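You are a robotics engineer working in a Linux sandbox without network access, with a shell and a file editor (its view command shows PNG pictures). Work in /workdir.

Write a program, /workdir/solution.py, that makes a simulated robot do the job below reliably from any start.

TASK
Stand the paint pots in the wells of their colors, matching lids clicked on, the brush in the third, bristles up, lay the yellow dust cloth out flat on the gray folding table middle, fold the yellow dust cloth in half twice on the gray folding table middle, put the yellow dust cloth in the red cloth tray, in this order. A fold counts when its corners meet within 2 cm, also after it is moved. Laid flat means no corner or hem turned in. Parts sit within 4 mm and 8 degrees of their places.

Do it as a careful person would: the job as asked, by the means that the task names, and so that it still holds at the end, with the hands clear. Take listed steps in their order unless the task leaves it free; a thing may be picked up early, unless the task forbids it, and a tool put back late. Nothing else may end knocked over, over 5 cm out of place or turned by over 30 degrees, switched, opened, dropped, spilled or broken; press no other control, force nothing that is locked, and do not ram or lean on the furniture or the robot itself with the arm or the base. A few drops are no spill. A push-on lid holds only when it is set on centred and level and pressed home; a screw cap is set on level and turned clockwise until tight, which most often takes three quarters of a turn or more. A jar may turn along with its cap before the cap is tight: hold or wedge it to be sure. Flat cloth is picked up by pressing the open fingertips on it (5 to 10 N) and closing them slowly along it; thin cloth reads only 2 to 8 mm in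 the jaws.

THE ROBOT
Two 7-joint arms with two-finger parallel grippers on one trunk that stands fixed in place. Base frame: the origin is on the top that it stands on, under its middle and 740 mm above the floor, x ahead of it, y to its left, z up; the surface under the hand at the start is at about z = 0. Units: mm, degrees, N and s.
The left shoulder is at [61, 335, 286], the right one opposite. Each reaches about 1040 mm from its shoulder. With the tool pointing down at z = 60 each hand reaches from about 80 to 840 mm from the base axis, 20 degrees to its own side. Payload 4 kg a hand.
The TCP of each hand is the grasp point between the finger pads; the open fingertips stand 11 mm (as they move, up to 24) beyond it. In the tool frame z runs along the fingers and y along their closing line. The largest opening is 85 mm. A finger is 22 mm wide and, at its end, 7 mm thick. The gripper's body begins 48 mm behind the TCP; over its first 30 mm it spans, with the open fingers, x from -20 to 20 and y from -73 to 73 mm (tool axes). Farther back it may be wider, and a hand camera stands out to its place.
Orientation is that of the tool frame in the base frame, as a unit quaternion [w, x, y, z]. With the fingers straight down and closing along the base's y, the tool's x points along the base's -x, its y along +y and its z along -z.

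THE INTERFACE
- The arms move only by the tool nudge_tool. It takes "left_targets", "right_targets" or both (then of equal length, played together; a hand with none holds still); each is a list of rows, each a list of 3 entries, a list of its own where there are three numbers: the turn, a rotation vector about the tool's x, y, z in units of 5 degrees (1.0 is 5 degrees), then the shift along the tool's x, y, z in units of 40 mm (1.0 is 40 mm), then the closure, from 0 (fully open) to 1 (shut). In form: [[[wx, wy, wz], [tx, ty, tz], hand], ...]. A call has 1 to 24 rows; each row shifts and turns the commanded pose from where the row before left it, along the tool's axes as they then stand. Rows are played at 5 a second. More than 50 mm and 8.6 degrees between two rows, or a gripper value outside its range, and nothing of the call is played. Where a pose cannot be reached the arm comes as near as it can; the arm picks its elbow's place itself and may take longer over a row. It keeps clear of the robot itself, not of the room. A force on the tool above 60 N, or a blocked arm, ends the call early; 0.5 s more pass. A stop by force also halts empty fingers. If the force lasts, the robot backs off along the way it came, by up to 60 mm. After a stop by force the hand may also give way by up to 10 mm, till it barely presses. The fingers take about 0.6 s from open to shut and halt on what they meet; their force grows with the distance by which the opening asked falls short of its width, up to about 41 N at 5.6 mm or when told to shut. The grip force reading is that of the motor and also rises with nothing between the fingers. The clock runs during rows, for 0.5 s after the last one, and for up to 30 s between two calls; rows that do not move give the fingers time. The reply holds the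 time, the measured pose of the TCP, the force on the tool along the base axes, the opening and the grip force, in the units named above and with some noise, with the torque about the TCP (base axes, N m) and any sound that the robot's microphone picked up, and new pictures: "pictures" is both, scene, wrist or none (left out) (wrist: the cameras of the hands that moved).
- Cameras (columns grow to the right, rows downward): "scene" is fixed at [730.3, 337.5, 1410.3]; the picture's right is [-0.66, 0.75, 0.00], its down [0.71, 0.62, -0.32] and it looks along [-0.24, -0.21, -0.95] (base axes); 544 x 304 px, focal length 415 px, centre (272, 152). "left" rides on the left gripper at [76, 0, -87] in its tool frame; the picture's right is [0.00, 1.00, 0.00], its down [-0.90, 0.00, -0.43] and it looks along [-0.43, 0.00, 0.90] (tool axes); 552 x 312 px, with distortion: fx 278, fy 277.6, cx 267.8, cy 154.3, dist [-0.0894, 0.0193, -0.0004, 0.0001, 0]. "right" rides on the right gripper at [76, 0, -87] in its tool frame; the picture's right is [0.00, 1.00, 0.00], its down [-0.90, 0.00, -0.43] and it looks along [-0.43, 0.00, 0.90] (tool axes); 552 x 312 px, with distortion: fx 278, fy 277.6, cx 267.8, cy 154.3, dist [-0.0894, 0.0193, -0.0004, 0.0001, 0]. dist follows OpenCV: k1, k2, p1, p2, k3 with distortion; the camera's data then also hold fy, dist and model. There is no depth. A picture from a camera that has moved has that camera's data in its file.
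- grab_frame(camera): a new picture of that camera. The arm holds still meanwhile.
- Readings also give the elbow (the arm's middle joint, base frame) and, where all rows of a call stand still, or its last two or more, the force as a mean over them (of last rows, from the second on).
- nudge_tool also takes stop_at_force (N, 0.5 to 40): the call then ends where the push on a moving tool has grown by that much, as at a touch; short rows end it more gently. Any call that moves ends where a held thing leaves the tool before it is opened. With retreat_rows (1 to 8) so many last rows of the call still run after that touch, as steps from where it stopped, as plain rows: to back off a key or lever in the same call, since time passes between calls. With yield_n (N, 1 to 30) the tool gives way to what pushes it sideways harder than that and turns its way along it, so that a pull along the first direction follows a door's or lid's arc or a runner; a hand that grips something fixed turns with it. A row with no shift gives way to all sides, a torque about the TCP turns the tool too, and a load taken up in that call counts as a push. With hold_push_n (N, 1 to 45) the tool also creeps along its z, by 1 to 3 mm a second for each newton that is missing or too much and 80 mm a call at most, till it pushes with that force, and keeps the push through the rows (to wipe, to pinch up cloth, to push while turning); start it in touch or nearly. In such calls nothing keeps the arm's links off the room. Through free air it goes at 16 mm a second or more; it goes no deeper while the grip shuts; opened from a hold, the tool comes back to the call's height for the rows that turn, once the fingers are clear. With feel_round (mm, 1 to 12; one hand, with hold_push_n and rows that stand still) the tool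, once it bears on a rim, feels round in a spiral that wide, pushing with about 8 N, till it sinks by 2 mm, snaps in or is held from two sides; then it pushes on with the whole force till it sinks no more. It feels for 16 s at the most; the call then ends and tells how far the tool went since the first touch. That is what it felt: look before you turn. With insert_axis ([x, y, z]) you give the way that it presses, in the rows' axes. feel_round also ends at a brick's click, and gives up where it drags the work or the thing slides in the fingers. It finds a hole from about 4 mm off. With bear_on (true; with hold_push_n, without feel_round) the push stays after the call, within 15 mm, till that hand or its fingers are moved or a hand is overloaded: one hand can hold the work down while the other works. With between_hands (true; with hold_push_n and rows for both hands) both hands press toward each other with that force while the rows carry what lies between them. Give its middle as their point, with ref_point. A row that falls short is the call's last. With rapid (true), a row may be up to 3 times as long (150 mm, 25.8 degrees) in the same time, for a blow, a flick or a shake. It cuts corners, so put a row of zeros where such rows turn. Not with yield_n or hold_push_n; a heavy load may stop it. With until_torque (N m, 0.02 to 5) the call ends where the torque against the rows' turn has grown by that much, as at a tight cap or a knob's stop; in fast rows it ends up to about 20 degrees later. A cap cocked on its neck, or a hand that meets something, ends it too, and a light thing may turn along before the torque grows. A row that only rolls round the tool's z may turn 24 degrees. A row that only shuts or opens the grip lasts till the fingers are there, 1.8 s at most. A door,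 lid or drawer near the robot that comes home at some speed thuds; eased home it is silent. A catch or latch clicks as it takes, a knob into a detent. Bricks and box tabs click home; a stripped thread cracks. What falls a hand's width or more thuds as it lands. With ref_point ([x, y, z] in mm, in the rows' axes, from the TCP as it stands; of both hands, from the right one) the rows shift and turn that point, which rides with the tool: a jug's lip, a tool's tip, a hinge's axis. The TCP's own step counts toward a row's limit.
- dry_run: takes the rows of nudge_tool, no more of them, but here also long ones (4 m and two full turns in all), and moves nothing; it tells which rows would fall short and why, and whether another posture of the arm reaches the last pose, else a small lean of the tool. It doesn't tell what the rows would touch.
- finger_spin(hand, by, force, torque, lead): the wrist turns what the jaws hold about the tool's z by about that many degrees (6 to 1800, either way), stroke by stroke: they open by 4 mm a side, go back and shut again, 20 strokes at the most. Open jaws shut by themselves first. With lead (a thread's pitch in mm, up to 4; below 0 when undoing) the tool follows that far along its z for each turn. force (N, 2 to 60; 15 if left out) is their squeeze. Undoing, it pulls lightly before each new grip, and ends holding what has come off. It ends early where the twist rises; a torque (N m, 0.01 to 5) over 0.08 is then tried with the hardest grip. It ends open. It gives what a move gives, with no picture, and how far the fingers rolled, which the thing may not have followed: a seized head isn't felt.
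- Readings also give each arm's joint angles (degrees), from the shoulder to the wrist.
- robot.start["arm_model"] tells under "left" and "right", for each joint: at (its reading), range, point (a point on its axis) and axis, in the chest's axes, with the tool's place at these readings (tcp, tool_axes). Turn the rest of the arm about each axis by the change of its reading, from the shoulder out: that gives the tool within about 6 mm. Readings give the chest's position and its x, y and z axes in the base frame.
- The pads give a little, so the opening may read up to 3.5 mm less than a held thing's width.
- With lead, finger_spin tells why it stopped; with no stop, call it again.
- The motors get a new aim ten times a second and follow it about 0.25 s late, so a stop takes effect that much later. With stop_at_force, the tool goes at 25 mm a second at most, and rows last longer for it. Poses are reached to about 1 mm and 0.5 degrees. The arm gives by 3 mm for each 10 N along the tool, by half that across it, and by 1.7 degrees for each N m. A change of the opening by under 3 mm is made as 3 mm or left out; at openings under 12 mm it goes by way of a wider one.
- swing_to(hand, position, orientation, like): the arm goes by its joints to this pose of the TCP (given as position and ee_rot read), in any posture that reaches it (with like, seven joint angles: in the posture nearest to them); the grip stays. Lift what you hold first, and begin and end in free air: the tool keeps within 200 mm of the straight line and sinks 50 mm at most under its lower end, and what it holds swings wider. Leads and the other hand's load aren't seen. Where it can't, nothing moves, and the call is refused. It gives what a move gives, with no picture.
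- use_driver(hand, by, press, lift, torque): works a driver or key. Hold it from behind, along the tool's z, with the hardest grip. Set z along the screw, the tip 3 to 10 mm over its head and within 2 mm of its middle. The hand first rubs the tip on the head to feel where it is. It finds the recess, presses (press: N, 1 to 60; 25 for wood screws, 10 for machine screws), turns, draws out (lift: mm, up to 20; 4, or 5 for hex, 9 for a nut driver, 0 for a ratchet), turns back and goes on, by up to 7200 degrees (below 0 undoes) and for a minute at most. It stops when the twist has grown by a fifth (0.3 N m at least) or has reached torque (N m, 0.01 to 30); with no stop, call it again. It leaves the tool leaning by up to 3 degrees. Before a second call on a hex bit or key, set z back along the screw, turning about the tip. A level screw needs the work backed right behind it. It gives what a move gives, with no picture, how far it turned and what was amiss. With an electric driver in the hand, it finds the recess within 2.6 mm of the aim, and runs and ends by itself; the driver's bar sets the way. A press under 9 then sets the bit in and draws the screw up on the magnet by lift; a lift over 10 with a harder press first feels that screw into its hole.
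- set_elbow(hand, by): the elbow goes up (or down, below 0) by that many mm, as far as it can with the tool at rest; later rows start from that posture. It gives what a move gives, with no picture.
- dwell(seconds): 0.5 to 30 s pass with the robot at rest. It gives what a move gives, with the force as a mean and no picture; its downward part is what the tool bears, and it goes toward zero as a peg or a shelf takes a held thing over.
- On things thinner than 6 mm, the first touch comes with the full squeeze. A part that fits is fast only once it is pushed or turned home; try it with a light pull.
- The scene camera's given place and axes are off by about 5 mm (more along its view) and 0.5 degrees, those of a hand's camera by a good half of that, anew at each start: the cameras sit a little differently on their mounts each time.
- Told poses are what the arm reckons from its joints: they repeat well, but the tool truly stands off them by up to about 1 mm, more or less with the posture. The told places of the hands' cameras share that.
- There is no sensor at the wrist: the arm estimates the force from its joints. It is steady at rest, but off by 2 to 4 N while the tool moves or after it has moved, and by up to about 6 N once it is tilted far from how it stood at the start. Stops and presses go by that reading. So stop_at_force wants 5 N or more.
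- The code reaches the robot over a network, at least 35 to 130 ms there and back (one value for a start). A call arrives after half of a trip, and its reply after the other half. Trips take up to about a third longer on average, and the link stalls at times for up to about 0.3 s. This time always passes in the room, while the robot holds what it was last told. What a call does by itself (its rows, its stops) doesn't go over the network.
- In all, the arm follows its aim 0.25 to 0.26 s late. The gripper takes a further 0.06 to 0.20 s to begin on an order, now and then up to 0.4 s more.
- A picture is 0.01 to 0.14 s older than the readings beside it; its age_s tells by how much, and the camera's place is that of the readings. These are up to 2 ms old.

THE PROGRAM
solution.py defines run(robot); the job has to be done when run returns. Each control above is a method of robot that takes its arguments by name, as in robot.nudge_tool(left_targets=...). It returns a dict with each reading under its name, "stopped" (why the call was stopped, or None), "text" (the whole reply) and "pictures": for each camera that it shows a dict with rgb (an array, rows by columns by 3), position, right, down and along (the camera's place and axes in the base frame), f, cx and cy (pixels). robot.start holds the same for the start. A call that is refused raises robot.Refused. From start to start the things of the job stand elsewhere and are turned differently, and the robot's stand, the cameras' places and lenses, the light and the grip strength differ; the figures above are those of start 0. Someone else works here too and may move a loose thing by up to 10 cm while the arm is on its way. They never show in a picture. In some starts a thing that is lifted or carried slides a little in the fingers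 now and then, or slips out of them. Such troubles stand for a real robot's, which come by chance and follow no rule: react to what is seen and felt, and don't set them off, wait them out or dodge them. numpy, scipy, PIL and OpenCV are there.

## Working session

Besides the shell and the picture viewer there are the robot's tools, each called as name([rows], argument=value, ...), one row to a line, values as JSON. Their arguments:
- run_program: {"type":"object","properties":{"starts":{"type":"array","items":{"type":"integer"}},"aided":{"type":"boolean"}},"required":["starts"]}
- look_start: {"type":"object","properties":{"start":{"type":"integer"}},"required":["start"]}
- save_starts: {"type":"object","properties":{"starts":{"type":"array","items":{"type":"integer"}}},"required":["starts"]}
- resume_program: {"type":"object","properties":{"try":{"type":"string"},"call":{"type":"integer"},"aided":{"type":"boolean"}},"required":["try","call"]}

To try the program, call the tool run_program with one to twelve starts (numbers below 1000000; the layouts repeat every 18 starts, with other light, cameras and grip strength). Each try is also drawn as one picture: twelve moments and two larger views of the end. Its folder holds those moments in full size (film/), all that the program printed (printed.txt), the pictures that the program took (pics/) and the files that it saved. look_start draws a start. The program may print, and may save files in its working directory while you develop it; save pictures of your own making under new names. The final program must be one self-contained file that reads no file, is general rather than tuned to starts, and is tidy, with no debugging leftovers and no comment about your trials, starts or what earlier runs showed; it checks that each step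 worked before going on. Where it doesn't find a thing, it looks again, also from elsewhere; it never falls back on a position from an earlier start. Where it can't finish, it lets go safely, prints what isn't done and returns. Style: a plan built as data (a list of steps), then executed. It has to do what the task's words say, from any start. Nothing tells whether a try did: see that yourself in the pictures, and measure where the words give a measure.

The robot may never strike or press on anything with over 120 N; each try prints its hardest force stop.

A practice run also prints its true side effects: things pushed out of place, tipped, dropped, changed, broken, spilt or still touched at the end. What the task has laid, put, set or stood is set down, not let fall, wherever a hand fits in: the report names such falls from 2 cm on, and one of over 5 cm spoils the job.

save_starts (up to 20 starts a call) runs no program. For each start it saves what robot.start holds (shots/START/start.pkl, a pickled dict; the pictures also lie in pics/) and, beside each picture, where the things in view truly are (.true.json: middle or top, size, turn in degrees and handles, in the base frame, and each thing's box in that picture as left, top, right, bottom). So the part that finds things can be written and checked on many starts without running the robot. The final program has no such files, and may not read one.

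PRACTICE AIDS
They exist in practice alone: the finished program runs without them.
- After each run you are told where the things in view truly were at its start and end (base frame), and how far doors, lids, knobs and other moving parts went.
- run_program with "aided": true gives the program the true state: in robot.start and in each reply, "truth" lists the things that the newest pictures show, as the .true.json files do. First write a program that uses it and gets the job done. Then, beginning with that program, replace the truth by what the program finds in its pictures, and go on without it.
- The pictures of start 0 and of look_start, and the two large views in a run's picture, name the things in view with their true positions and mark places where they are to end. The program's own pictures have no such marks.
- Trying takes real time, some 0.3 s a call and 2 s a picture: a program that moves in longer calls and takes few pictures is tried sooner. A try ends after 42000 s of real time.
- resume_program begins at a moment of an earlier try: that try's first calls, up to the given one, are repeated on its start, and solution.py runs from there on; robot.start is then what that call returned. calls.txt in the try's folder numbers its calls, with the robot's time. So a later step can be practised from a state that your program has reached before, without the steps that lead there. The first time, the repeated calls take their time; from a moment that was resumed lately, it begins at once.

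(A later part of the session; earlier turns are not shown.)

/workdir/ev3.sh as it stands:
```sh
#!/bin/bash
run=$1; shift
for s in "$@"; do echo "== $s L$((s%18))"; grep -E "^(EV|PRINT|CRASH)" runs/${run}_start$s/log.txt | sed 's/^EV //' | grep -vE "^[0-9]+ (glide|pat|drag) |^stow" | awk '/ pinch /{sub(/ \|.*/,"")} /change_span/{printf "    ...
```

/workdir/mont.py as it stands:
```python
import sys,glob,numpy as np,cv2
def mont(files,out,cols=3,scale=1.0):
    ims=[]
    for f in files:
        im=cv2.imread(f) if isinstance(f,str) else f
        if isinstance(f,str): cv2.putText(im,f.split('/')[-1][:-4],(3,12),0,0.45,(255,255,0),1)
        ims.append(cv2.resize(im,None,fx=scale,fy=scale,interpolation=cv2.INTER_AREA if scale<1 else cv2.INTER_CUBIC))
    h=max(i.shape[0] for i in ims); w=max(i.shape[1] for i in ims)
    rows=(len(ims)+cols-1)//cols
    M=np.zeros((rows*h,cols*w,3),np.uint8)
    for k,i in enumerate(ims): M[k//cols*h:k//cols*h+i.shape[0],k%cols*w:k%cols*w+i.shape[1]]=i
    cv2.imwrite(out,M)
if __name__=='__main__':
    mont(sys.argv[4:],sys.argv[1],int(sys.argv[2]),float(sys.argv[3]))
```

```bash
cd /workdir && ./ev3.sh 031 146 147 148 149 150 151
```

```text
== 146 L2
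190 see [294,156,252,212] w84.0 c122.7| n36 t 57
206 pinch [2.9 2.9] rl o40 2@35 3@28 s243 $20 at [210 102] c-45
   259 16252 see [329,278,330,270] w1.4 c4.1| n41 t 8
252 smooth_corners
274 pinch [2.4 2.4] rl o40 2@37 3@35 s243 $27 at [210 102] c-60
   263 20314 see [330,278,334,270] w1.4 c4.0| n46 t 9
314 smooth_corners
340 pinch F1 [2.9 2.4] rl o46  s244 $16 at [230  72] c-15
340 wings [[[139,139],[132,138]],[[145,145],[139,139]]]| n48 t 40
   244 0360 see [284,170,277,170] w3.5 c13.4| n50 t 23 03:10 12:14
PRINT fold the cloth in half: the first fold is not true
369 see [283,167,276,169] w3.3 c12.9| n52 t 23 03:10 12:14
393 pinch [4.8] r o36 1@135 s0 $1 at [260 102] c-105
423 see [89,173,242,191] w14.1 c37.2| n55 t 41 12:17 01:56 02:62
454 pinch [3.6 3.6] lr o40 3@88 1@46 s243 $19 at [230 132] c120
   208 -35500 see [206,147,256,80] w19.9 c22.0| n60 t 51 03:69 12:41
525 pinch [2.9 4. ] rl o40 2@75 0@97 s225 $20 at [210 102] c-60
   213 -12566 see [262,155,254,140] w10.2 c7.6| n64 t 28 03:33 12:44
610 pinch [1.9 3.6] rl o40 3@28 2@13 s237 $32 at [250 132] c15
   229 -8642 see [209,223,311,166] w14.4 c29.8| n68 t 37 12:44
667 pinch [2.4 2.4] rl o40 0@29 2@19 s191 $29 at [210  72] c-45
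   198 7701 see [307,277,323,247] w17.6 c7.1| n73 t 34
734 pinch [1.9 2.4] lr o40 0@18 1@32 s225 $11 at [230 102] c-60
   239 14768 see [322,270,335,275] w6.8 c10.7| n77 t 9
791 pinch [2.9 2.4] lr o40 2@30 3@32 s243 $21 at [230  42] c75
   257 14829 see [322,271,328,276] w5.7 c9.9| n82 t 10
869 pinch [2.4 2.9] lr o40 2@31 3@32 s243 $29 at [250 102] c30
   259 16924 see [326,274,334,272] w4.6 c7.0| n88 t 8
924 smooth_corners
949 pinch F1 [2.9 2.9] lr o46  s243 $19 at [250  72] c45
949 wings [[[125,138],[135,140]],[[146,148],[143,145]]]| n90 t 40
   243 0975 see [274,172,276,168] w3.0 c4.4| n92 t 13 03:8 12:6
1021 see [272,169,278,163] w2.8 c3.5| n93 t 9 03:9 12:5
PRINT press the crease: the first fold is not true
1032 see [271,168,276,163] w2.2 c3.1| n95 t 9 03:9 12:5
1053 pinch [2.4 2.4] lr o36 3@35 1@36 s235 $22 at [230 102] c-60
   251 161098 see [281,271,333,273] w5.2 c6.9| n99 t 18
1126 pinch [2.4 2.9] lr o40 2@32 3@34 s243 $22 at [230  42] c75
   255 121170 see [331,275,326,273] w3.8 c4.5| n104 t 10
1170 smooth_corners
CAP
== 147 L3
PRINT green lid: the green lid slipped from the fingers
PRINT green lid: the green lid is not where it was
198 see [226,162,250,188] w78.9 c87.4| n41 t 71
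217 pinch [2.5 2.8] rl o40 0@58 1@37 s191 $12 at [230 -40] c60
   211 20left the tool set_down<lay<spread
265 see [276,223,205,254] w47.7 c57.0| n45 t 46 03:80
left the tool rise_to<pinch<g
284 pinch [0.  2.5] lr o40 1@41 2@34 s243 $8 at [270  50] c-90
289 put_back
299 see [281,246,242,197] w26.1 c49.3| n48 t 46 03:85
316 pinch [2.5 2.5] lr o40 1@10 2@34 s225 $10 at [250  20] c90
   249 24355 see [291,268,299,254] w5.2 c6.7| n52 t 27
375 pinch [2.5 2.5] lr o40 2@35 3@33 s243 $13 at [270  50] c-90
   266 23425 see [327,277,335,263] w4.0 c22.5| n56 t 14
437 smooth_corners
446 see [328,275,332,266] w5.6 c27.6| n57 t 11
469 pinch [2.5 2.5] lr o40 0@34 1@35 s243 $9 at [250  50] c90
   259 16507 see [303,274,299,269] w9.5 c16.7| n62 t 22
526 pinch [2.5 2.5] lr o40 2@34 3@34 s243 $9 at [270  50] c-90
   259 16558 see [331,276,332,269] w3.3 c5.9| n67 t 10
558 smooth_corners
590 pinch F1 [2.8 2.8] rl o46  s242 $5 at [270  20] c-30
590 wings [[[139,140],[138,141]],[[142,143],[146,148]]]| n69 t 41
   242 0610 see [278,164,276,165] w2.3 c3.4| n71 t 18 03:2 12:16
648 see [277,166,276,164] w2.0 c2.7| n72 t 18 03:1 12:15
671 pinch F2 [4.5 3.2] rl o85  s113 $4 at [270  50] c60
671 wings [[[94,95],[92,94]],[[95,96],[98,99]]]| n74 t 56 03:5 12:15
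   113 0699 see [172,142,169,142] w2.2 c8.2| n77 t 29 SPREAD 15 T[0, 1] OB,IT,OT-IB [[10,0],[-1,-9],[11,-4]]
726 see [172,142,167,146] w1.9 c6.7| n79 t 23 SPREAD 16 T[0, 1]
741 see [169,142,169,146] w1.3 c6.6| n80 t 22 SPREAD 17 T[0, 1]
777 see [170,147,164,138] w2.2 c6.2| n86 t 29 SPREAD 33 T[0, 1]
777 ALL DONE| n86 t 29 SPREAD 33 T[0, 1]
783 see [168,148,164,137] w2.3 c6.7| n88 t 29 SPREAD 33 T[0, 1]
796 pinch [8.5] r o36 1@61 s0 $1 at [280  50] c-90
left the tool hang<glide<g
828 see [168,142,169,142] w4.1 c14.3| n92 t 40 SPREAD 63 T[0, 1]
848 pinch [4.  2.5] rl o40 1@120 0@28 s243 $8 at [250 110] c-45
   227 -16886 see [70,211,232,163] w59.0 c29.0| n96 t 45 03:75 01:94
906 pinch [2.5 2.5] lr o40 3@34 1@62 s243 $7 at [270  50] c-90
   263 20949 see [304,181,155,187] w29.3 c30.8| n101 t 39 01:92
971 pinch [2.5 2.5] lr o40 2@36 3@33 s243 $9 at [270  20] c75
   239 -41011 see [320,266,322,226] w20.2 c18.4| n105 t 19
1038 pinch [2.5 3.2] rl o40 2@39 3@34 s243 $15 at [270  50] c60
   239 -4left the tool set_down<lay<spread
1074 see [312,279,307,211] w16.3 c17.0| n110 t 26
1092 pinch [2.5 2.5] rl o40 2@35 3@47 s191 $7 at [290  50] c60
   212 211134 see [322,265,315,260] w21.3 c21.5| n116 t 18
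1165 pinch [2.5 2.5] rl o40 2@35 3@26 s243 $15 at [270  80] c30
   265 22CAP
== 148 L4
PRINT green pot: the green pot slipped from the fingers
179 see [236,148,149,192] w48.1 c57.6| n39 t 66
200 pinch [2.4 3.2] rl o40 2@34 3@56 s191 $10 at [250 120] c-45
   199 8244 see [338,256,277,225] w15.1 c13.0| n43 t 35
282 pinch [2.4 2.4] rl o40 2@34 3@33 s243 $9 at [250 120] c-45
   260 17340 see [336,275,319,270] w3.8 c5.2| n48 t 12
369 pinch [2.4 2.4] lr o40 0@35 1@34 s243 $16 at [290  90] c90
   254 11400 see [305,272,292,274] w3.0 c10.5| n52 t 31
427 pinch [2.4 2. ] lr o40 0@32 1@19 s243 $12 at [270  90] c105
   263 20461 see [244,276,288,274] w13.4 c13.8| n56 t 27
486 pinch [2.4 2.4] rl o40 2@33 3@33 s243 $11 at [270 120] c-30
   258 15520 see [329,278,328,271] w3.1 c3.2| n61 t 10
520 smooth_corners
554 pinch F1 [2.7 2.4] rl o46  s244 $8 at [260 150] c-30
554 wings [[[139,140],[143,144]],[[145,145],[142,145]]]| n63 t 42
   244 0578 see [273,168,276,167] w2.2 c2.9| n67 t 12 03:12 12:2
617 see [274,166,276,164] w2.2 c2.7| n69 t 12 03:12 12:2
654 pinch F2 [3.2 3.6] rl o85  s113 $5 at [240  90] c45
654 wings [[[106,109],[100,101]],[[101,107],[97,99]]]| n71 t 56 03:22 12:3
660 put_back
PRINT fold the cloth in half again: both layers of the cloth could not be taken
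675 see [262,162,250,166] w5.3 c4.4| n73 t 29 03:17 12:2
693 pinch [2.4 2.4] lr o36 0@32 1@34 s235 $24 at [310  90] c90
   254 19732 see [301,269,306,276] w1.8 c6.4| n77 t 26
752 pinch [2.4 2.4] rl o40 2@34 3@35 s243 $8 at [250 120] c-45
   256 13789 see [332,276,332,272] w2.3 c3.1| n82 t 6
789 smooth_corners
825 pinch F1 [2.7 2.4] rl o46  s244 $8 at [260 150] c-30
825 wings [[[140,140],[142,142]],[[144,144],[142,145]]]| n84 t 41
   244 0846 see [277,169,275,169] w1.6 c3.5| n87 t 14 03:6 12:5
885 see [277,166,275,166] w1.6 c2.9| n89 t 7 03:6 12:4
918 pinch F2 [3.2 3.6] rl o85  s114 $5 at [240  90] c45
918 wings [[[102,102],[101,102]],[[100,108],[99,101]]]| n91 t 55 03:16 12:2
924 put_back
PRINT fold the cloth in half again: both layers of the cloth could not be taken
938 see [251,164,255,168] w5.8 c5.8| n93 t 34 03:18 12:3
961 pinch [2.  2.4] lr o36 3@33 2@37 s235 $18 at [270  60] c120
   243 81004 see [310,173,235,164] w10.1 c27.3| n98 t 43 03:17
1023 pinch [3.2 2.4] lr o40 3@18 1@35 s241 $17 at [290  60] c90
   265 241062 see [243,149,308,157] w20.6 c19.6| n103 t 40 03:10
1105 pinch [2.  2.4] lr o40 2@46 1@35 s191 $14 at [290  90] c60
   205 141143 see [316,273,286,268] w12.7 c9.2| n108 t 19
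1163 pinch [2.4 2.4] lr o40 1@33 2@34 s304 $14 at [290  90] c90
   320 16CAP
== 149 L5
181 see [186,137,227,91] w26.0 c32.6| n34 t 73
202 pinch [3.6 2.7] lr o40 2@32 3@33 s186 $6 at [250  50] c-60
   206 20253 see [281,235,335,194] w17.9 c16.3| n38 t 39
271 pinch [2.7 2.4] rl o40 2@33 3@33 s243 $5 at [270  50] c-60
   255 12319 see [330,278,329,269] w2.1 c4.7| n43 t 8
319 smooth_corners
349 pinch F1 [2.4 2.7] rl o46  s243 $5 at [270  20] c-30
349 wings [[[125,126],[140,141]],[[140,141],[145,146]]]| n45 t 40
   243 0374 see [286,169,277,170] w3.2 c14.2| n48 t 19 03:10 12:15
PRINT fold the cloth in half: the first fold is not true
383 see [286,168,278,170] w3.0 c14.3| n50 t 19 03:10 12:15
404 pinch [2.4 3.6] lr o36 3@33 2@23 s235 $6 at [310  50] c90
   259 24441 see [298,158,229,169] w14.7 c16.4| n54 t 40 12:50
461 pinch [12.1  2.4] rl o40 0@34 2@23 s243 $11 at [310  50] c30
   266 23left the tool set_down<lay<spread
503 see [331,269,323,273] w2.2 c5.1| n59 t 19
520 pinch [2.4 2.4] lr o40 2@27 3@36 s243 $6 at [270  20] c-90
   257 14554 see [328,277,331,272] w1.9 c3.3| n63 t 9
554 smooth_corners
584 pinch F1 [2.7 2.7] rl o46  s245 $5 at [270  20] c-30
584 wings [[[145,147],[143,143]],[[143,144],[146,146]]]| n65 t 41
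   245 0606 see [283,170,276,169] w2.9 c6.1| n67 t 17 03:7 12:11
647 see [282,169,276,165] w0.7 c4.6| n68 t 12 03:6 12:12
PRINT press the crease: the first fold is not true
658 see [281,168,276,164] w0.8 c4.8| n70 t 12 03:6 12:12
677 pinch [4.1 3.6] lr o36 3@38 2@33 s235 $5 at [310  50] c90
683 put_back
692 see [278,143,276,168] w4.8 c6.4| n73 t 20 03:7 12:30
711 pinch [4.8 2.7] lr o38 3@35 2@22 s235 $5 at [310  50] c90
716 put_back
725 see [277,159,278,162] w3.0 c5.6| n76 t 17 03:27 12:31
741 pinch [2.7] r o40 3@117 s0 $0 at [260  50] c120
771 see [144,141,177,99] w18.7 c12.6| n79 t 79 03:35 12:33
803 pinch [2.4 6.8] rl o40 1@22 3@50 s243 $10 at [250  50] c-60
   256 13left the tool set_down<lay<spread
858 see [213,100,279,93] w21.1 c21.3| n83 t 41 03:37 12:49
left the tool rise_to<pinch<g
882 pinch [0.  2.4] rl o40 3@10 1@35 s191 $7 at [290  50] c60
888 put_back
902 see [213,99,280,130] w18.5 c37.1| n86 t 39 03:40 12:65
920 pinch [2.7 2.4] rl o40 3@102 1@35 s304 $6 at [290  50] c30
   288 -16left the tool set_down<lay<spread
954 see [171,155,236,132] w25.2 c17.3| n90 t 59 03:62
977 pinch [2.7 2. ] lr o40 1@128 2@34 s191 $8 at [290  50] c-105
PRINT lay the cloth out flat: the cloth is held too short to be laid out
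1032 see [283,87,263,125] w23.3 c29.1| n94 t 62 01:68 13:46
1052 pinch [4.8 4.1] rl o40 2@42 0@17 s191 $8 at [290  50] c60
   215 241093 see [247,201,295,141] w26.0 c38.2| n98 t 43
left the tool rise_to<pinch<g
1118 pinch [0.  3.2] rl o40 1@25 2@37 s239 $4 at [270  50] c-60
1123 put_back
1132 see [236,198,294,152] w25.2 c41.2| n101 t 44
1153 pinch [ 1.5 10.9] rl o40 1@36 2@40 s225 $4 at [270  50] c-45
1159 put_back
1171 see [262,205,277,116] w27.1 c41.4| n104 t 42
1194 pinch [2.7 4.1] rl o40 1@32 3@49 s191 $4 at [270  50] c-60
CAP
== 150 L6
164 see [247,138,234,157] w67.6 c75.8| n33 t 68
183 pinch [2.4 2.8] rl o40 2@33 3@32 s243 $9 at [230 122] c-45
   243 0225 see [314,268,333,268] w11.7 c36.6| n37 t 16
243 pinch [2.4 2.8] rl o40 2@35 3@35 s243 $9 at [230  92] c-45
   262 19282 see [332,276,332,269] w1.7 c24.8| n42 t 7
296 smooth_corners
308 see [331,276,332,269] w1.5 c24.4| n44 t 6
340 pinch [3.6 2.4] rl o40 1@21 2@36 s304 $20 at [250 122] c-45
   323 19381 see [332,267,328,258] w6.2 c25.2| n50 t 15
401 pinch [2.4 2.4] rl o40 2@36 3@34 s243 $30 at [270 122] c30
   262 19446 see [329,267,335,277] w3.0 c22.5| n55 t 8
458 smooth_corners
467 see [330,267,335,277] w3.2 c22.2| n57 t 8
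506 pinch [2.4 2.8] lr o40 0@32 1@16 s243 $17 at [310 122] c-105
   264 21548 see [290,272,278,277] w4.0 c9.5| n62 t 18
580 pinch [2.  2.4] lr o40 3@33 0@36 s243 $20 at [230  92] c105
   267 24619 see [317,237,329,226] w28.1 c27.9| n67 t 27
637 pinch [2.4 2.8] rl o40 2@35 3@32 s243 $11 at [270 122] c-30
   243 0676 see [311,247,324,278] w6.5 c26.7| n72 t 20
695 pinch [3.2 2.8] rl o40 2@26 3@35 s243 $10 at [270 122] c-30
   235 -8728 see [325,237,335,279] w7.6 c26.3| n76 t 26
771 pinch [3.6 2.4] rl o40 2@24 3@36 s225 $11 at [230  92] c-60
   209 -16PRINT lay the cloth out flat: the way is barred: stopped in row 7 (right hand): the arm was blocked; the commanded pose is now the measured 
811 see [297,266,326,277] w8.6 c24.1| n82 t 23
840 pinch [2.4 2. ] rl o40 0@34 1@37 s243 $22 at [270  32] c60
   259 16876 see [305,268,331,271] w7.3 c29.1| n87 t 22
910 pinch [2.4 2.4] rl o40 3@36 0@36 s304 $16 at [250 152] c-30
   315 11950 see [323,271,338,276] w8.5 c23.6| n94 t 18
992 pinch [2.  2.4] rl o40 2@33 3@35 s243 $13 at [250 122] c-45
   255 121030 see [320,273,333,271] w3.9 c24.0| n98 t 15
1052 pinch [0.  4.8] lr o40 0@30 1@20 s243 $22 at [250  62] c90
1058 put_back
1071 see [308,275,333,273] w2.6 c23.1| n102 t 15
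1089 pinch [2.4 2.4] rl o40 2@36 3@36 s243 $8 at [250 122] c-45
   259 161121 see [325,275,334,274] w1.9 c24.8| n106 t 9
1132 smooth_corners
1141 see [326,275,335,275] w2.3 c23.5| n107 t 9
1160 pinch [2.  5.2] lr o40 0@31 1@20 s243 $20 at [250  62] c90
   255 121193 see [278,275,310,271] w7.0 c11.8| n111 t 17
CAP
== 151 L7
162 see [231,135,212,101] w18.0 c16.0| n33 t 69
208 pinch [2.  2.5] rl o40 2@32 3@35 s173 $12 at [250 120] c-45
   146 -27258 see [272,197,288,210] w25.4 c34.3| n38 t 44
278 pinch [3.1 2.8] rl o40 2@17 3@39 s191 $9 at [250 120] c-45
   175 -16320 see [258,201,264,239] w10.3 c31.5| n43 t 43
360 pinch [2.5 2.5] rl o40 3@21 0@34 s243 $29 at [290 150] c30
   264 21393 see [293,210,290,251] w6.9 c20.6| n47 t 43
413 pinch [2.  2.8] lr o40 0@34 1@29 s243 $15 at [270  60] c90
   235 -8450 see [327,212,337,267] w4.5 c13.4| n52 t 31
493 pinch [2.5 2.8] lr o40 0@37 1@33 s225 $21 at [250  30] c90
   220 -5524 see [322,212,333,267] w3.9 c14.2| n56 t 30
559 pinch [2.5 2.5] rl o40 3@26 0@36 s304 $19 at [270 120] c-30
   319 15593 see [331,207,320,224] w3.5 c17.2| n61 t 28
628 pinch [2.5 2.5] lr o40 1@33 2@30 s286 $17 at [250  60] c90
   291 5661 see [333,269,327,269] w6.4 c13.5| n65 t 14
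661 smooth_corners
679 pinch [2.5 2.8] lr o40 2@33 3@16 s243 $23 at [270  60] c-90
   265 22720 see [320,263,322,273] w8.8 c12.1| n70 t 16
740 pinch [2.8 2.5] lr o40 0@36 1@37 s243 $16 at [290  90] c45
   258 15780 see [332,269,334,276] w2.8 c12.4| n76 t 13
780 smooth_corners
800 pinch [3.1 2.5] rl o40 3@17 0@34 s304 $19 at [270 120] c-30
   322 18839 see [331,208,333,207] w3.9 c7.0| n82 t 18
883 pinch [2.5 2.5] lr o40 1@34 2@33 s304 $27 at [250 120] c135
   319 15920 see [334,231,334,243] w7.4 c12.6| n88 t 32
left the tool rise_to<pinch<g
957 pinch [2.5 0. ] rl o40 0@36 1@26 s243 $27 at [270 120] c30
963 put_back
978 see [335,235,313,256] w12.5 c16.2| n92 t 31
1014 pinch [2.5 2.8] rl o40 0@34 1@30 s243 $28 at [270 120] c30
   237 -61059 see [326,277,335,256] w5.0 c11.9| n98 t 18
1076 pinch [2.5 2.5] lr o40 2@28 3@17 s243 $17 at [270  60] c-90
   267 24PRINT lay the cloth out flat: the cloth does not come to lie flat
1119 see [268,271,276,265] w4.0 c5.4| n104 t 19
1139 pinch [2.5 2.5] lr o40 0@34 1@34 s243 $16 at [290  90] c45
   257 141177 see [327,272,334,278] w1.7 c3.9| n110 t 11
1177 smooth_corners
CAP
```

```bash
cd /workdir; ls runs | sed 's/_start.*//' | uniq -c | tr '\n' ' '; ls old
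```

```text
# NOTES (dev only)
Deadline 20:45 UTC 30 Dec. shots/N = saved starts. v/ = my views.
      1 002       1 003       4 004      12 005      12 006      12 007       1 008       1 009      12 010      12 011      12 012      12 013      12 014      12 015      12 016      12 017      12 018      12 019      12 020      12 021      12 022      12 023      12 024      12 025      12 026      12 027      12 028      12 029      12 030      12 031 src_016
src_018
src_019
src_020
src_022
src_023
src_025
src_026
src_027
src_028
src_029a
src_030
src_031
```

```bash
cd /workdir && ls runs | grep -E '^0(27|28|30)' | tr '\n' ' '; echo; for f in f_sheet g_cloth h_work; do diff old/src_028/$f.py src/$f.py; done | cut -c1-220 | head -330
```

```text
027_start83 027_start85 027_start86 027_start87 027_start89 027_start90 027_start91 027_start92 027_start93 027_start94 027_start95 027_start96 028_start100 028_start101 028_start103 028_start104 028_start105 028_start106 028_start107 028_start108 028_start109 028_start97 028_start98 028_start99 030_start123 030_start124 030_start125 030_start126 030_start128 030_start129 030_start130 030_start131 030_start135 030_start136 030_start137 030_start139 
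92c92,93
<         return off[reach.min(1) > 30].max(), np.maximum(reach.min(0) - 2, (off[:, None] * (reach <= 30)).max(0))
---
>         near = reach <= np.clip(1.7 * reach.min(0), 30, 60)
>         return off[~near.any(1)].max(initial=0), np.maximum(reach.min(0) - 2, (off[:, None] * near).max(0))
169c170
<                 for short in [int(apart(a.xy, b.xy) < 295)] if (a.curled or b.curled) and self.fits(CLOTH, 22, 16, 12, 28)]
---
>                 for short in [int(apart(a.xy, b.xy) < 295)] if (a.curled or b.curled) and self.fits(CLOTH, 22, 16, 14, 36)]
36a37
>     clockwise: float = 0.0      # the cost of each degree that the cloth is turned that way, which tends to skew it
171c172,173
<         shares = np.r_[0, 0, 0.33, 0.67, [1] * (1 + len(glide))]
---
>         shares = np.r_[0, 0, 0, 0.33, 0.67, [1] * (1 + len(glide))]
>         spans = np.r_[0, min(hold.span, apart(places[0], places[-1])), [hold.span] * (len(shares) - 2)]
176,177c178,179
<             keys[:, :, :2] = centre + (ends - onward * glide[-1, 0] - centre)[:, None] * shares[:, None] + half * hold.span / 2
<             keys[:, 5:, :2] += onward[:, None] * glide[:, :1]
---
>             keys[:, :, :2] = centre + (ends - onward * glide[-1, 0] - centre)[:, None] * shares[:, None] + half * spans[:, None] / 2
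>             keys[:, 6:, :2] += onward[:, None] * glide[:, :1]
179c181
<             keys[:, :, 2] = np.r_[max(min(110.0, hold.drop / 2), tip_of(low)[2]), [hold.drop + 45] * 4, glide[:, 1]]
---
>             keys[:, :, 2] = np.r_[max(min(110.0, hold.drop / 2), tip_of(low)[2]), [hold.drop + 45] * 5, glide[:, 1]]
183c185
<             keys[:, :, 3] = low[3] + turns[:, None] * shares + twist * np.r_[0, 0.5, [1] * (3 + len(glide))]
---
>             keys[:, :, 3] = low[3] + turns[:, None] * shares + twist * np.r_[0, 0.5, 0.5, [1] * (3 + len(glide))]
205c207
<             total = cost + rows[:, 0] + (turns / 120) ** 2 + np.maximum(0, ahead @ hold.rear)
---
>             total = cost + rows[:, 0] + (turns / 120) ** 2 + np.maximum(0, ahead @ hold.rear) - hold.clockwise * np.minimum(0, turns)
222c224
<             eased, flight.keys = self.body.polish(flight.keys, np.r_[[0.02] * (len(hold.glide) + 4), 0.1, 0.3])
---
>             eased, flight.keys = self.body.polish(flight.keys, np.r_[[0.02] * (len(hold.glide) + 5), 0.1, 0.3])
294c296
<         hands, wide = list(flight.keys), [keys[2] for keys in flight.keys.values()]
---
>         hands, wide = list(flight.keys), [keys[3] for keys in flight.keys.values()]
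305c307
<         self.body.play_out(Path(*hands).through(flight.part(1, 2), 130).through([[p] for p in widened(-slack)], 190).wait(1))
---
>         self.body.play_out(Path(*hands).through(flight.part(1, 2), 130).through(flight.part(2, 3), 190).wait(1))
320c322
<         first, second = flight.part(2)
---
>         first, second = flight.part(3)
336c338
<         self.body.play_out(Path(*hands).through(flight.part(2, 7), 190).wait(4))
---
>         self.body.play_out(Path(*hands).through(flight.part(3, 8), 190).wait(4))
338c340,345
<         self.body.play_out(Path(*hands).through(flight.part(7, 9), 150).through(flight.part(9, 11), 90))
---
>         path = Path(*hands).through(flight.part(8, 10), 150)
>         if any(hand.joints[1] < 0 for hand in hands):   # the upper arm passes the upright, where its elbow may stray
>             self.body.play_out(path)
>             self.body.raise_elbows(hands, 22)
>             path = Path(*hands)
>         self.body.play_out(path.through(flight.part(10, 12), 90))
350,354c357
<         body.raise_elbows(hands, 9)
<         path = Path(*hands)
<         if body.foresee({hand: np.vstack([hand.aim, keys[-3:]]) for hand, keys in flight.keys.items()})[1].min() < 14:
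<             body.play_out(path.grip(44, 3).up(100))
<             return
---
>         path, stroke = Path(*hands), onward * np.diff(flight.hold.glide[-2:, 0])
358,361c361,369
<         body.play_out(path.through(flight.part(-3, -2), 60).to(*landed, speed=60).wait(1))
<         self.bear_down(hands, 9)
<         self.slide_jaws(hands, np.linspace(12, 44, 5), 9, onward * np.diff(flight.hold.glide[-2:, 0]))
<         body.play_out(Path(*hands).up(30, speed=90).up(70))
---
>         path.through(flight.part(-3, -2), 60).to(*landed, speed=60)
>         if body.make_room({hand: np.vstack([rows, moved(rows[-1], stroke)]) for hand, rows in path.rows.items()}):
>             body.play_out(path.wait(1))
>             if body.make_room({hand: np.array([hand.aim, moved(hand.aim, stroke)]) for hand in hands}):
>                 self.bear_down(hands, 9)
>                 self.slide_jaws(hands, np.linspace(12, 44, 5), 9, stroke)
>                 body.play_out(Path(*hands).up(30, speed=90).up(70))
>                 return
>         body.play_out(Path(*hands).grip(44, 3).up(100))
7c7
< HALF, QUARTER = np.array([276.0, 167.0]), np.array([168.0, 140.0])
---
> HALF, QUARTER = np.array([276.0, 167.0]), np.array([168.0, 139.0])
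18c18
<     SECOND_INSETS, SECOND_FORCE, SECOND_BIAS = (16, 14), 14, 3.5
---
>     SECOND_INSETS, SECOND_FORCE, SECOND_BIAS = ((30, 14), (36, 14), (36, 14)), 14, 3.5
29c29,30
<         self.misses, self.creased = 0, False
---
>         self.landings = []                                      # where it has been laid in this round
>         self.rounds, self.misses, self.creased = 0, 0, False
31a33,37
>     @property
>     def leeway(self):
>         """A factor on the limits of the checks: where many rounds have failed, the camera may be measuring a little off."""
>         return 1 + 0.04 * np.clip(self.rounds - 5, 0, 7)
> 
69,70c75,81
<                    then=lambda flight: [self.first_hold(flight.shape, flight)],
<                    after=lambda flight: 15 * sum(abs(ordered(quad, flight.shape) - flight.shape).max() < 50 for quad in self.awkward))
---
>                    then=lambda flight: [self.first_hold(flight.shape, flight)], after=self.staleness)
> 
>     def staleness(self, flight):
>         """The cost of laying the cloth where it could not be folded, or just as it has been laid in vain."""
>         awkward = sum(abs(ordered(quad, flight.shape) - flight.shape).max() < 50 for quad in self.awkward)
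>         repeats = sum(abs(shape - flight.shape).max() < 50 for shape in self.landings)
>         return 15 * awkward + 5 * max(0, repeats - 1)
110a122
>         self.landings.append(flight.shape)
144,145c156,157
<             outward = unit(corner - corners.mean(0))
<             self.handler.pat([corner - outward * np.clip(flaw, 13, 20)], outward, sweep=28)
---
>             outward, inset = unit(corner - corners.mean(0)), np.clip(flaw, 13, 20)
>             self.handler.pat([corner - outward * inset], outward, sweep=max(28, 2 * flaw + 16 - inset))
150c162
<         scene.heap, self.shunned = [], []
---
>         scene.heap, self.shunned, self.landings, self.rounds = [], [], [], self.rounds + 1
155c167
<             limits = np.add((18, 12, 8, 6) if self.creased else (5.5, 10, 7.5, 5.8), np.clip(attempt - 5, 0, 3) * 0.7)
---
>             limits = np.add((18, 12, 8, 6) if self.creased else (7.5, 10, 7.5, 5.8), np.clip(attempt - 5, 0, 3) * 0.7)
157c169
<             if placed and sheet.fits(CLOTH, *limits[:3] + 1.5, 27) and self.smooth_corners(sheet, limits[3]):
---
>             if placed and sheet.fits(CLOTH, *limits[:3] + 1.5, 33) and self.smooth_corners(sheet, limits[3]):
188c200
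<                                 rear=-5 * heading(laid.course) if laid else np.zeros(2), then=second_holds)
---
>                                 bias=1.0, clockwise=0.12, rear=-5 * heading(laid.course) if laid else np.zeros(2), then=second_holds)
200c212
<         return self.middle_hold(a, b, CLOTH[1], self.SECOND_INSETS, FULL_OPEN, lean=self.SECOND_LEAN,
---
>         return self.middle_hold(a, b, CLOTH[1], self.SECOND_INSETS[self.rounds % 3], FULL_OPEN, lean=self.SECOND_LEAN,
229c241,242
<         if abs(open_side - HALF[0]) > 3.6 + slack or abs(first - second) > 4.5 + slack \
---
>         slack += 4 * (self.leeway - 1)
>         if abs(open_side - HALF[0]) > 4.3 + slack or abs(first - second) > 4.5 + slack \
240,257d252
<     def take_both_layers(self):
<         """Pinches the cloth that is folded once. Both layers are held if the open side is thick and neither stays behind."""
<         for _ in range(3):
<             flight = self.handler.plan(self.second_hold(self.corners))
<             if not flight:
<                 break
<             held, reaches = self.handler.pinch(flight, self.SECOND_FORCE), self.wings(flight)
<             mostly, most = reaches[:, :, 0], reaches[:, :, 1]
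<             uneven = np.any(abs(np.diff(mostly) + 2 * self.SECOND_BIAS) > 11) or np.any(most - mostly > 10)
<             if np.all(held > (4.2, 3)) and held.max() < 9.5 and not uneven:
<                 return flight
<             self.handler.put_back(flight, FULL_OPEN)
<             sheet = self.see(360, self.corners)
<             self.corners = ordered(sheet.quad(), self.corners)
<             if not sheet.fits(HALF, 32, 8, 10, 8.5):
<                 break
<         raise Trouble("both layers of the cloth could not be taken")
< 
259c254,263
<         flight = self.take_both_layers()
---
>         """Both layers are held if the pinch at the open side is thick and neither layer stays behind on the table."""
>         flight = self.handler.plan(self.second_hold(self.corners))
>         if not flight:
>             raise Trouble("no way to fold the cloth again")
>         held, reaches = self.handler.pinch(flight, self.SECOND_FORCE), self.wings(flight)
>         mostly, most = reaches[:, :, 0], reaches[:, :, 1]
>         uneven = np.any(abs(np.diff(mostly) + 1) > 13) or np.any(most - mostly > 11)
>         if uneven or np.any(held < (3.7, 2.6)) or held.max() > 9.5:
>             self.handler.put_back(flight, FULL_OPEN)
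>             raise Trouble("both layers of the cloth could not be taken")
262c266
<         if not self.lies_folded(self.landed_quarter(flight), 12, 12, 9, 9):
---
>         if not self.lies_folded(self.landed_quarter(flight), 10, 8, 6, 9.5):
269c273
<         return sheet.fits(QUARTER, *limits)
---
>         return sheet.fits(QUARTER, *np.multiply(limits, self.leeway))
321c325
<         if hand.opening < 2.5:
---
>         if hand.opening < 3.3:
323c327
<             raise Trouble("the fingers missed the folded cloth")
---
>             raise Trouble("the fingers did not take all four layers")
325,328d328
<         if self.gapes(hand):
<             self.near, self.folds = self.scene.middle + (120, 70), 0
<             body.travel({hand: moved(hand.aim, self.near - hand.aim[:2])})
<             raise Trouble("a corner of the folded cloth is not in the fingers")
335c335
<         if not self.lies_folded(spun(self.corners - self.corners.mean(0), turn) + tray.xy, 12, 12, 12, 12):
---
>         if not self.lies_folded(spun(self.corners - self.corners.mean(0), turn) + tray.xy, 12, 12, 8, 16):
337,341d336
< 
<     def gapes(self, hand):
<         """Whether the folded cloth hangs open, as it does when a corner has dropped: it then fills more of the hand's view."""
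<         view = self.scene.shoot(hand)
<         return (is_yellow(view.colours) * view.clear).mean() > 0.088
```

```bash
cd /workdir && cat t_lays.py; cat t_l2.py; cat t_f2.py; cat lib.py
```

```text
"""t_lays.py RUN..: all two-hand lays with true corners"""
import sys,re,ast,glob,pickle
import numpy as np
rows=[]
if __name__!="__main__": sys.argv=sys.argv[:2]
for run in sys.argv[1:]:
  for d in sorted(glob.glob(f'runs/{run}_start*')):
    L=open(d+'/log.txt').read().split('\n'); C=None; cur=None; sheet=''
    for i,l in enumerate(L):
        m=re.match(r'SHOT (\d+) (.*) CLOTH (\[\[.*\]\]) open ([\d.]+) top ([\d.]+)',l)
        if m: C=np.array(ast.literal_eval(m[3])); n=int(m[1]); op=float(m[4]); top=float(m[5])
        m=re.match(r'EV (\d+) pinch \[([\d. ]+)\] (\w\w) o(\d+) (\d)@(\d+) (\d)@(\d+) span (\d+) cost (\d+) at \[ *(-?\d+) +(-?\d+)\] c(-?\d+)',l)
        if m: cur=dict(run=run,s=d.split('start')[1],t=int(m[1]),held=m[2].split(),hands=m[3],o=int(m[4]),k=(int(m[5]),int(m[7])),dist=(int(m[6]),int(m[8])),span=int(m[9]),cost=int(m[10]),at=(int(m[11]),int(m[12])),course=int(m[13]),before=seen,taut=0,left='')
        if cur and 'put_back' in l and l.startswith('EV'): cur=None
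        m=re.search(r'taut (\d+)',l)
        if m and cur: cur['taut']=int(m[1])
        if cur and l.startswith('EV left'): cur['left']='LEFT'
        if re.match(r'EV \d+ see',l) and C is not None:
            seen=dict(C=C,n=n,op=op,top=top,sheet=' '.join(l.split('|')[0].split()[3:]))
            if cur: cur['after']=seen; rows.append(cur); cur=None
pickle.dump(rows,open('lays.pk','wb'))
def sides(C,k):
    a,b=k; nb=lambda x,y:(2*x-y)%4; d=lambda i,j:np.linalg.norm((C[i]-C[j])[:2])
    nom=lambda i,j:273 if {i,j} in ({0,1},{2,3}) else 335
    return [int(round(d(i,j)-nom(i,j))) for i,j in ((a,b),(a,nb(a,b)),(b,nb(b,a)),(nb(a,b),nb(b,a)))]
if __name__=='__main__':
  good=[r for r in rows if (r['k'][0]-r['k'][1])%2 and max(r['dist'])<43 and min(r['dist'])>22]
  print(len(rows),len(good))
  for r in sorted(good,key=lambda r:(r['span']>280,r['course'],r['k'])):
    a=sides(r['after']['C'],r['k']); ok=min(a)>-9
    print(f"{r['run'][1:]}:{r['s']} n{r['after']['n']} {r['hands']} {r['k'][0]}{r['k'][1]} s{r['span']} t{r['taut']} c{r['course']} b{r['before']['op']:.2f} {'OK' if ok else a} z{r['after']['top']:.0f} {r['left']}".replace(', ',','))
import pickle,numpy as np,collections,sys
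rows=pickle.load(open('lays.pk','rb'))
def sides(C,k):
    a,b=k; nb=lambda x,y:(2*x-y)%4; d=lambda i,j:np.linalg.norm((C[i]-C[j])[:2])
    nom=lambda i,j:273 if {i,j} in ({0,1},{2,3}) else 335
    return [int(round(d(i,j)-nom(i,j))) for i,j in ((a,b),(a,nb(a,b)),(b,nb(b,a)),(nb(a,b),nb(b,a)))]
print(len(rows))
good=[r for r in rows if (r['k'][0]-r['k'][1])%2 and max(r['dist'])<43 and min(r['dist'])>22]
def kind(r):
    a=sides(r['after']['C'],r['k']); 
    if min(a)>-9: return 'OK'
    if min(a)>-20: return 'near'
    if min(a)>-70 and sorted(a)[2]>-20 and a[3]<-15: return 'trailcorner'
    if min(a)>-70 and a[0]>-20 and a[3]>-12: return 'pleat'
    return 'bad'
def tab(name,f):
    D=collections.defaultdict(collections.Counter)
    for r in good: D[f(r)][kind(r)]+=1
    print(name)
    for k in sorted(D): print('  ',k,sum(D[k].values()),dict(D[k]))
tab('run',lambda r:r['run'])
tab('before open',lambda r:(r['run'],'<.6' if r['before']['op']<.6 else '<.9' if r['before']['op']<.9 else '>=.9'))
tab('taut',lambda r:(r['span']>280,min(max((r['taut']-(61 if r['span']>280 else 0))//6*6,240),264)))
tab('course',lambda r:(r['hands'],r['course']//30*30))
for r in good:
    if kind(r) in('pleat','near') and r['run']=='030': print(r['s'],r['after']['n'],r['hands'],r['k'],r['taut'],r['course'],r['at'],'b',r['before']['op'],sides(r['before']['C'],r['k']),'->',sides(r['after']['C'],r['k']),r['after']['top'])
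import sys,re,glob
for run in sys.argv[1:]:
  for d in sorted(glob.glob(f'runs/{run}_start*')):
    L=[l.strip() for l in open(d+'/log.txt') if l.startswith(('EV','PRINT','VARY'))]
    v=[l for l in L if l.startswith('VARY')]; v=v[0][5:13] if v else ''
    for i,l in enumerate(L):
        if ' pinch F2 ' in l:
            prev=[x for x in L[:i] if ' see ' in x][-1]
            m=re.search(r'F2 (\[.*?\]) (\w+) .*span (\d+) cost (\d+) at (\[.*?\]) (c-?\d+)',l)
            w=L[i+1]; ww=re.search(r'wings (\S+)',w).group(1); W=eval(ww.replace('nan','-999'))
            diffs=[h[1][0]-h[0][0] if min(h[0][0],h[1][0])>0 else None for h in W]
            c=lambda x:' '.join(re.findall(r'(?:03|12):\d+',x))
            nxt=[x for x in L[i+2:i+6] if ' see ' in x or 'put_back' in x]
            res='' if not nxt else 'PUTBACK' if 'put_back' in nxt[0] else re.sub(r'.*see (\S+ \S+ \S+).*(SPREAD.*|\b0[13]:.*)',r'\1 \2',nxt[0]).replace('OB,IT,OT-IB','')
            print(d[5:].replace('_start',':'),v,l.split()[1],m.group(1),m.group(2),m.group(6),'|',c(prev),'>',c(w),'| d',diffs,'|',res)
import glob,pickle,numpy as np,cv2
from mont import mont
exec(''.join(open(f).read() for f in sorted(glob.glob('/workdir/src/[a-z]_*.py'))))
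np.set_printoptions(precision=2,suppress=True,linewidth=200)
STARTS=(12,28,48,46,84,64,120,138,156,174,192,210)
def shots(run,s): return pickle.load(open(f'/workdir/runs/{run}_start{s}/shots.pkl','rb'))
def gray_of(S):
    sh=S[0]; v=View(sh['pic'],85,np.zeros(6),np.ones(3)); g,_,ok=v.plan(0,(500,340),140,5); return np.median(sample(v.rgb,v.pixels(np.dstack([g,0*g[...,0]])))[ok],0)
def view_of(sh,gray,mount=np.zeros(6)): return View(sh['pic'],sh['opening'][sh['camera']],mount,gray)
def canvas(v,k=2,gain=110): return cv2.resize(np.clip(v.light[...,::-1]*gain,0,255).astype('u1'),None,fx=k,fy=k,interpolation=cv2.INTER_CUBIC)
def dots(im,px,col=(255,0,0),k=2,r=1):
    for p in np.reshape(px,(-1,2)): cv2.circle(im,tuple(np.round(((p+.5)*k-.5)*16).astype(int).tolist()),r*16,col,-1,cv2.LINE_AA,4)
def all_parts(): return [Pot('green paint pot','green'),Pot('cream paint pot','cream'),Lid('green pot lid','green'),Lid('cream pot lid','cream'),Brush('stubby touch-up brush','handle')]
def layout(n):
    import json; T={}
    for f in glob.glob(f'/workdir/shots/{n%18}/**/*.true.json',recursive=True):
        d=json.load(open(f)); d=d if isinstance(d,list) else d.get('things',d)
        for t in d: T[t['name']]=t
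    return T
def sheet_img(sh,label='',half=230,res=1.15,C=None,extra=None):
    c=sh.centre; g=np.arange(-half,half,res); X,Y=np.meshgrid(c[0]-g,c[1]-g,indexing='ij'); v=sh.view
    im=np.clip(sample(v.light,v.pixels(np.dstack([X,Y,0*X+2])))[...,::-1]*140,0,255).astype('u1').copy()
    to=lambda p:(int(round((c[1]-p[1]+half)/res)),int(round((c[0]-p[0]+half)/res)))
    for p in sh.outline[::5]: cv2.circle(im,to(p),0,(0,0,255),-1)
    for k,p in enumerate(C if C is not None else []): cv2.circle(im,to(p),2,(255,0,0),-1); cv2.putText(im,str(k),to(np.array(p[:2])+(-12,0)),0,.4,(255,255,255))
    cv2.putText(im,label,(3,12),0,.45,(255,255,0),1)
    return im,to
def load(run,s):
    out=[]
    with open(f'/workdir/runs/{run}_start{s}/shots.pk','rb') as f:
        while True:
            try: out.append(pickle.load(f))
            except EOFError: break
    for sh in out:
        if sh['gray'] is None and len(out)>1: sh['gray']=out[1]['gray']
    return out
def seen(sh): return View(sh['pic'],sh['opening'][sh['camera']],sh['mount'],sh['gray'])
def starts_of(run): return sorted(int(d.split('start')[1]) for d in glob.glob(f'/workdir/runs/{run}_start*') if d.split('start')[1].isdigit())
```

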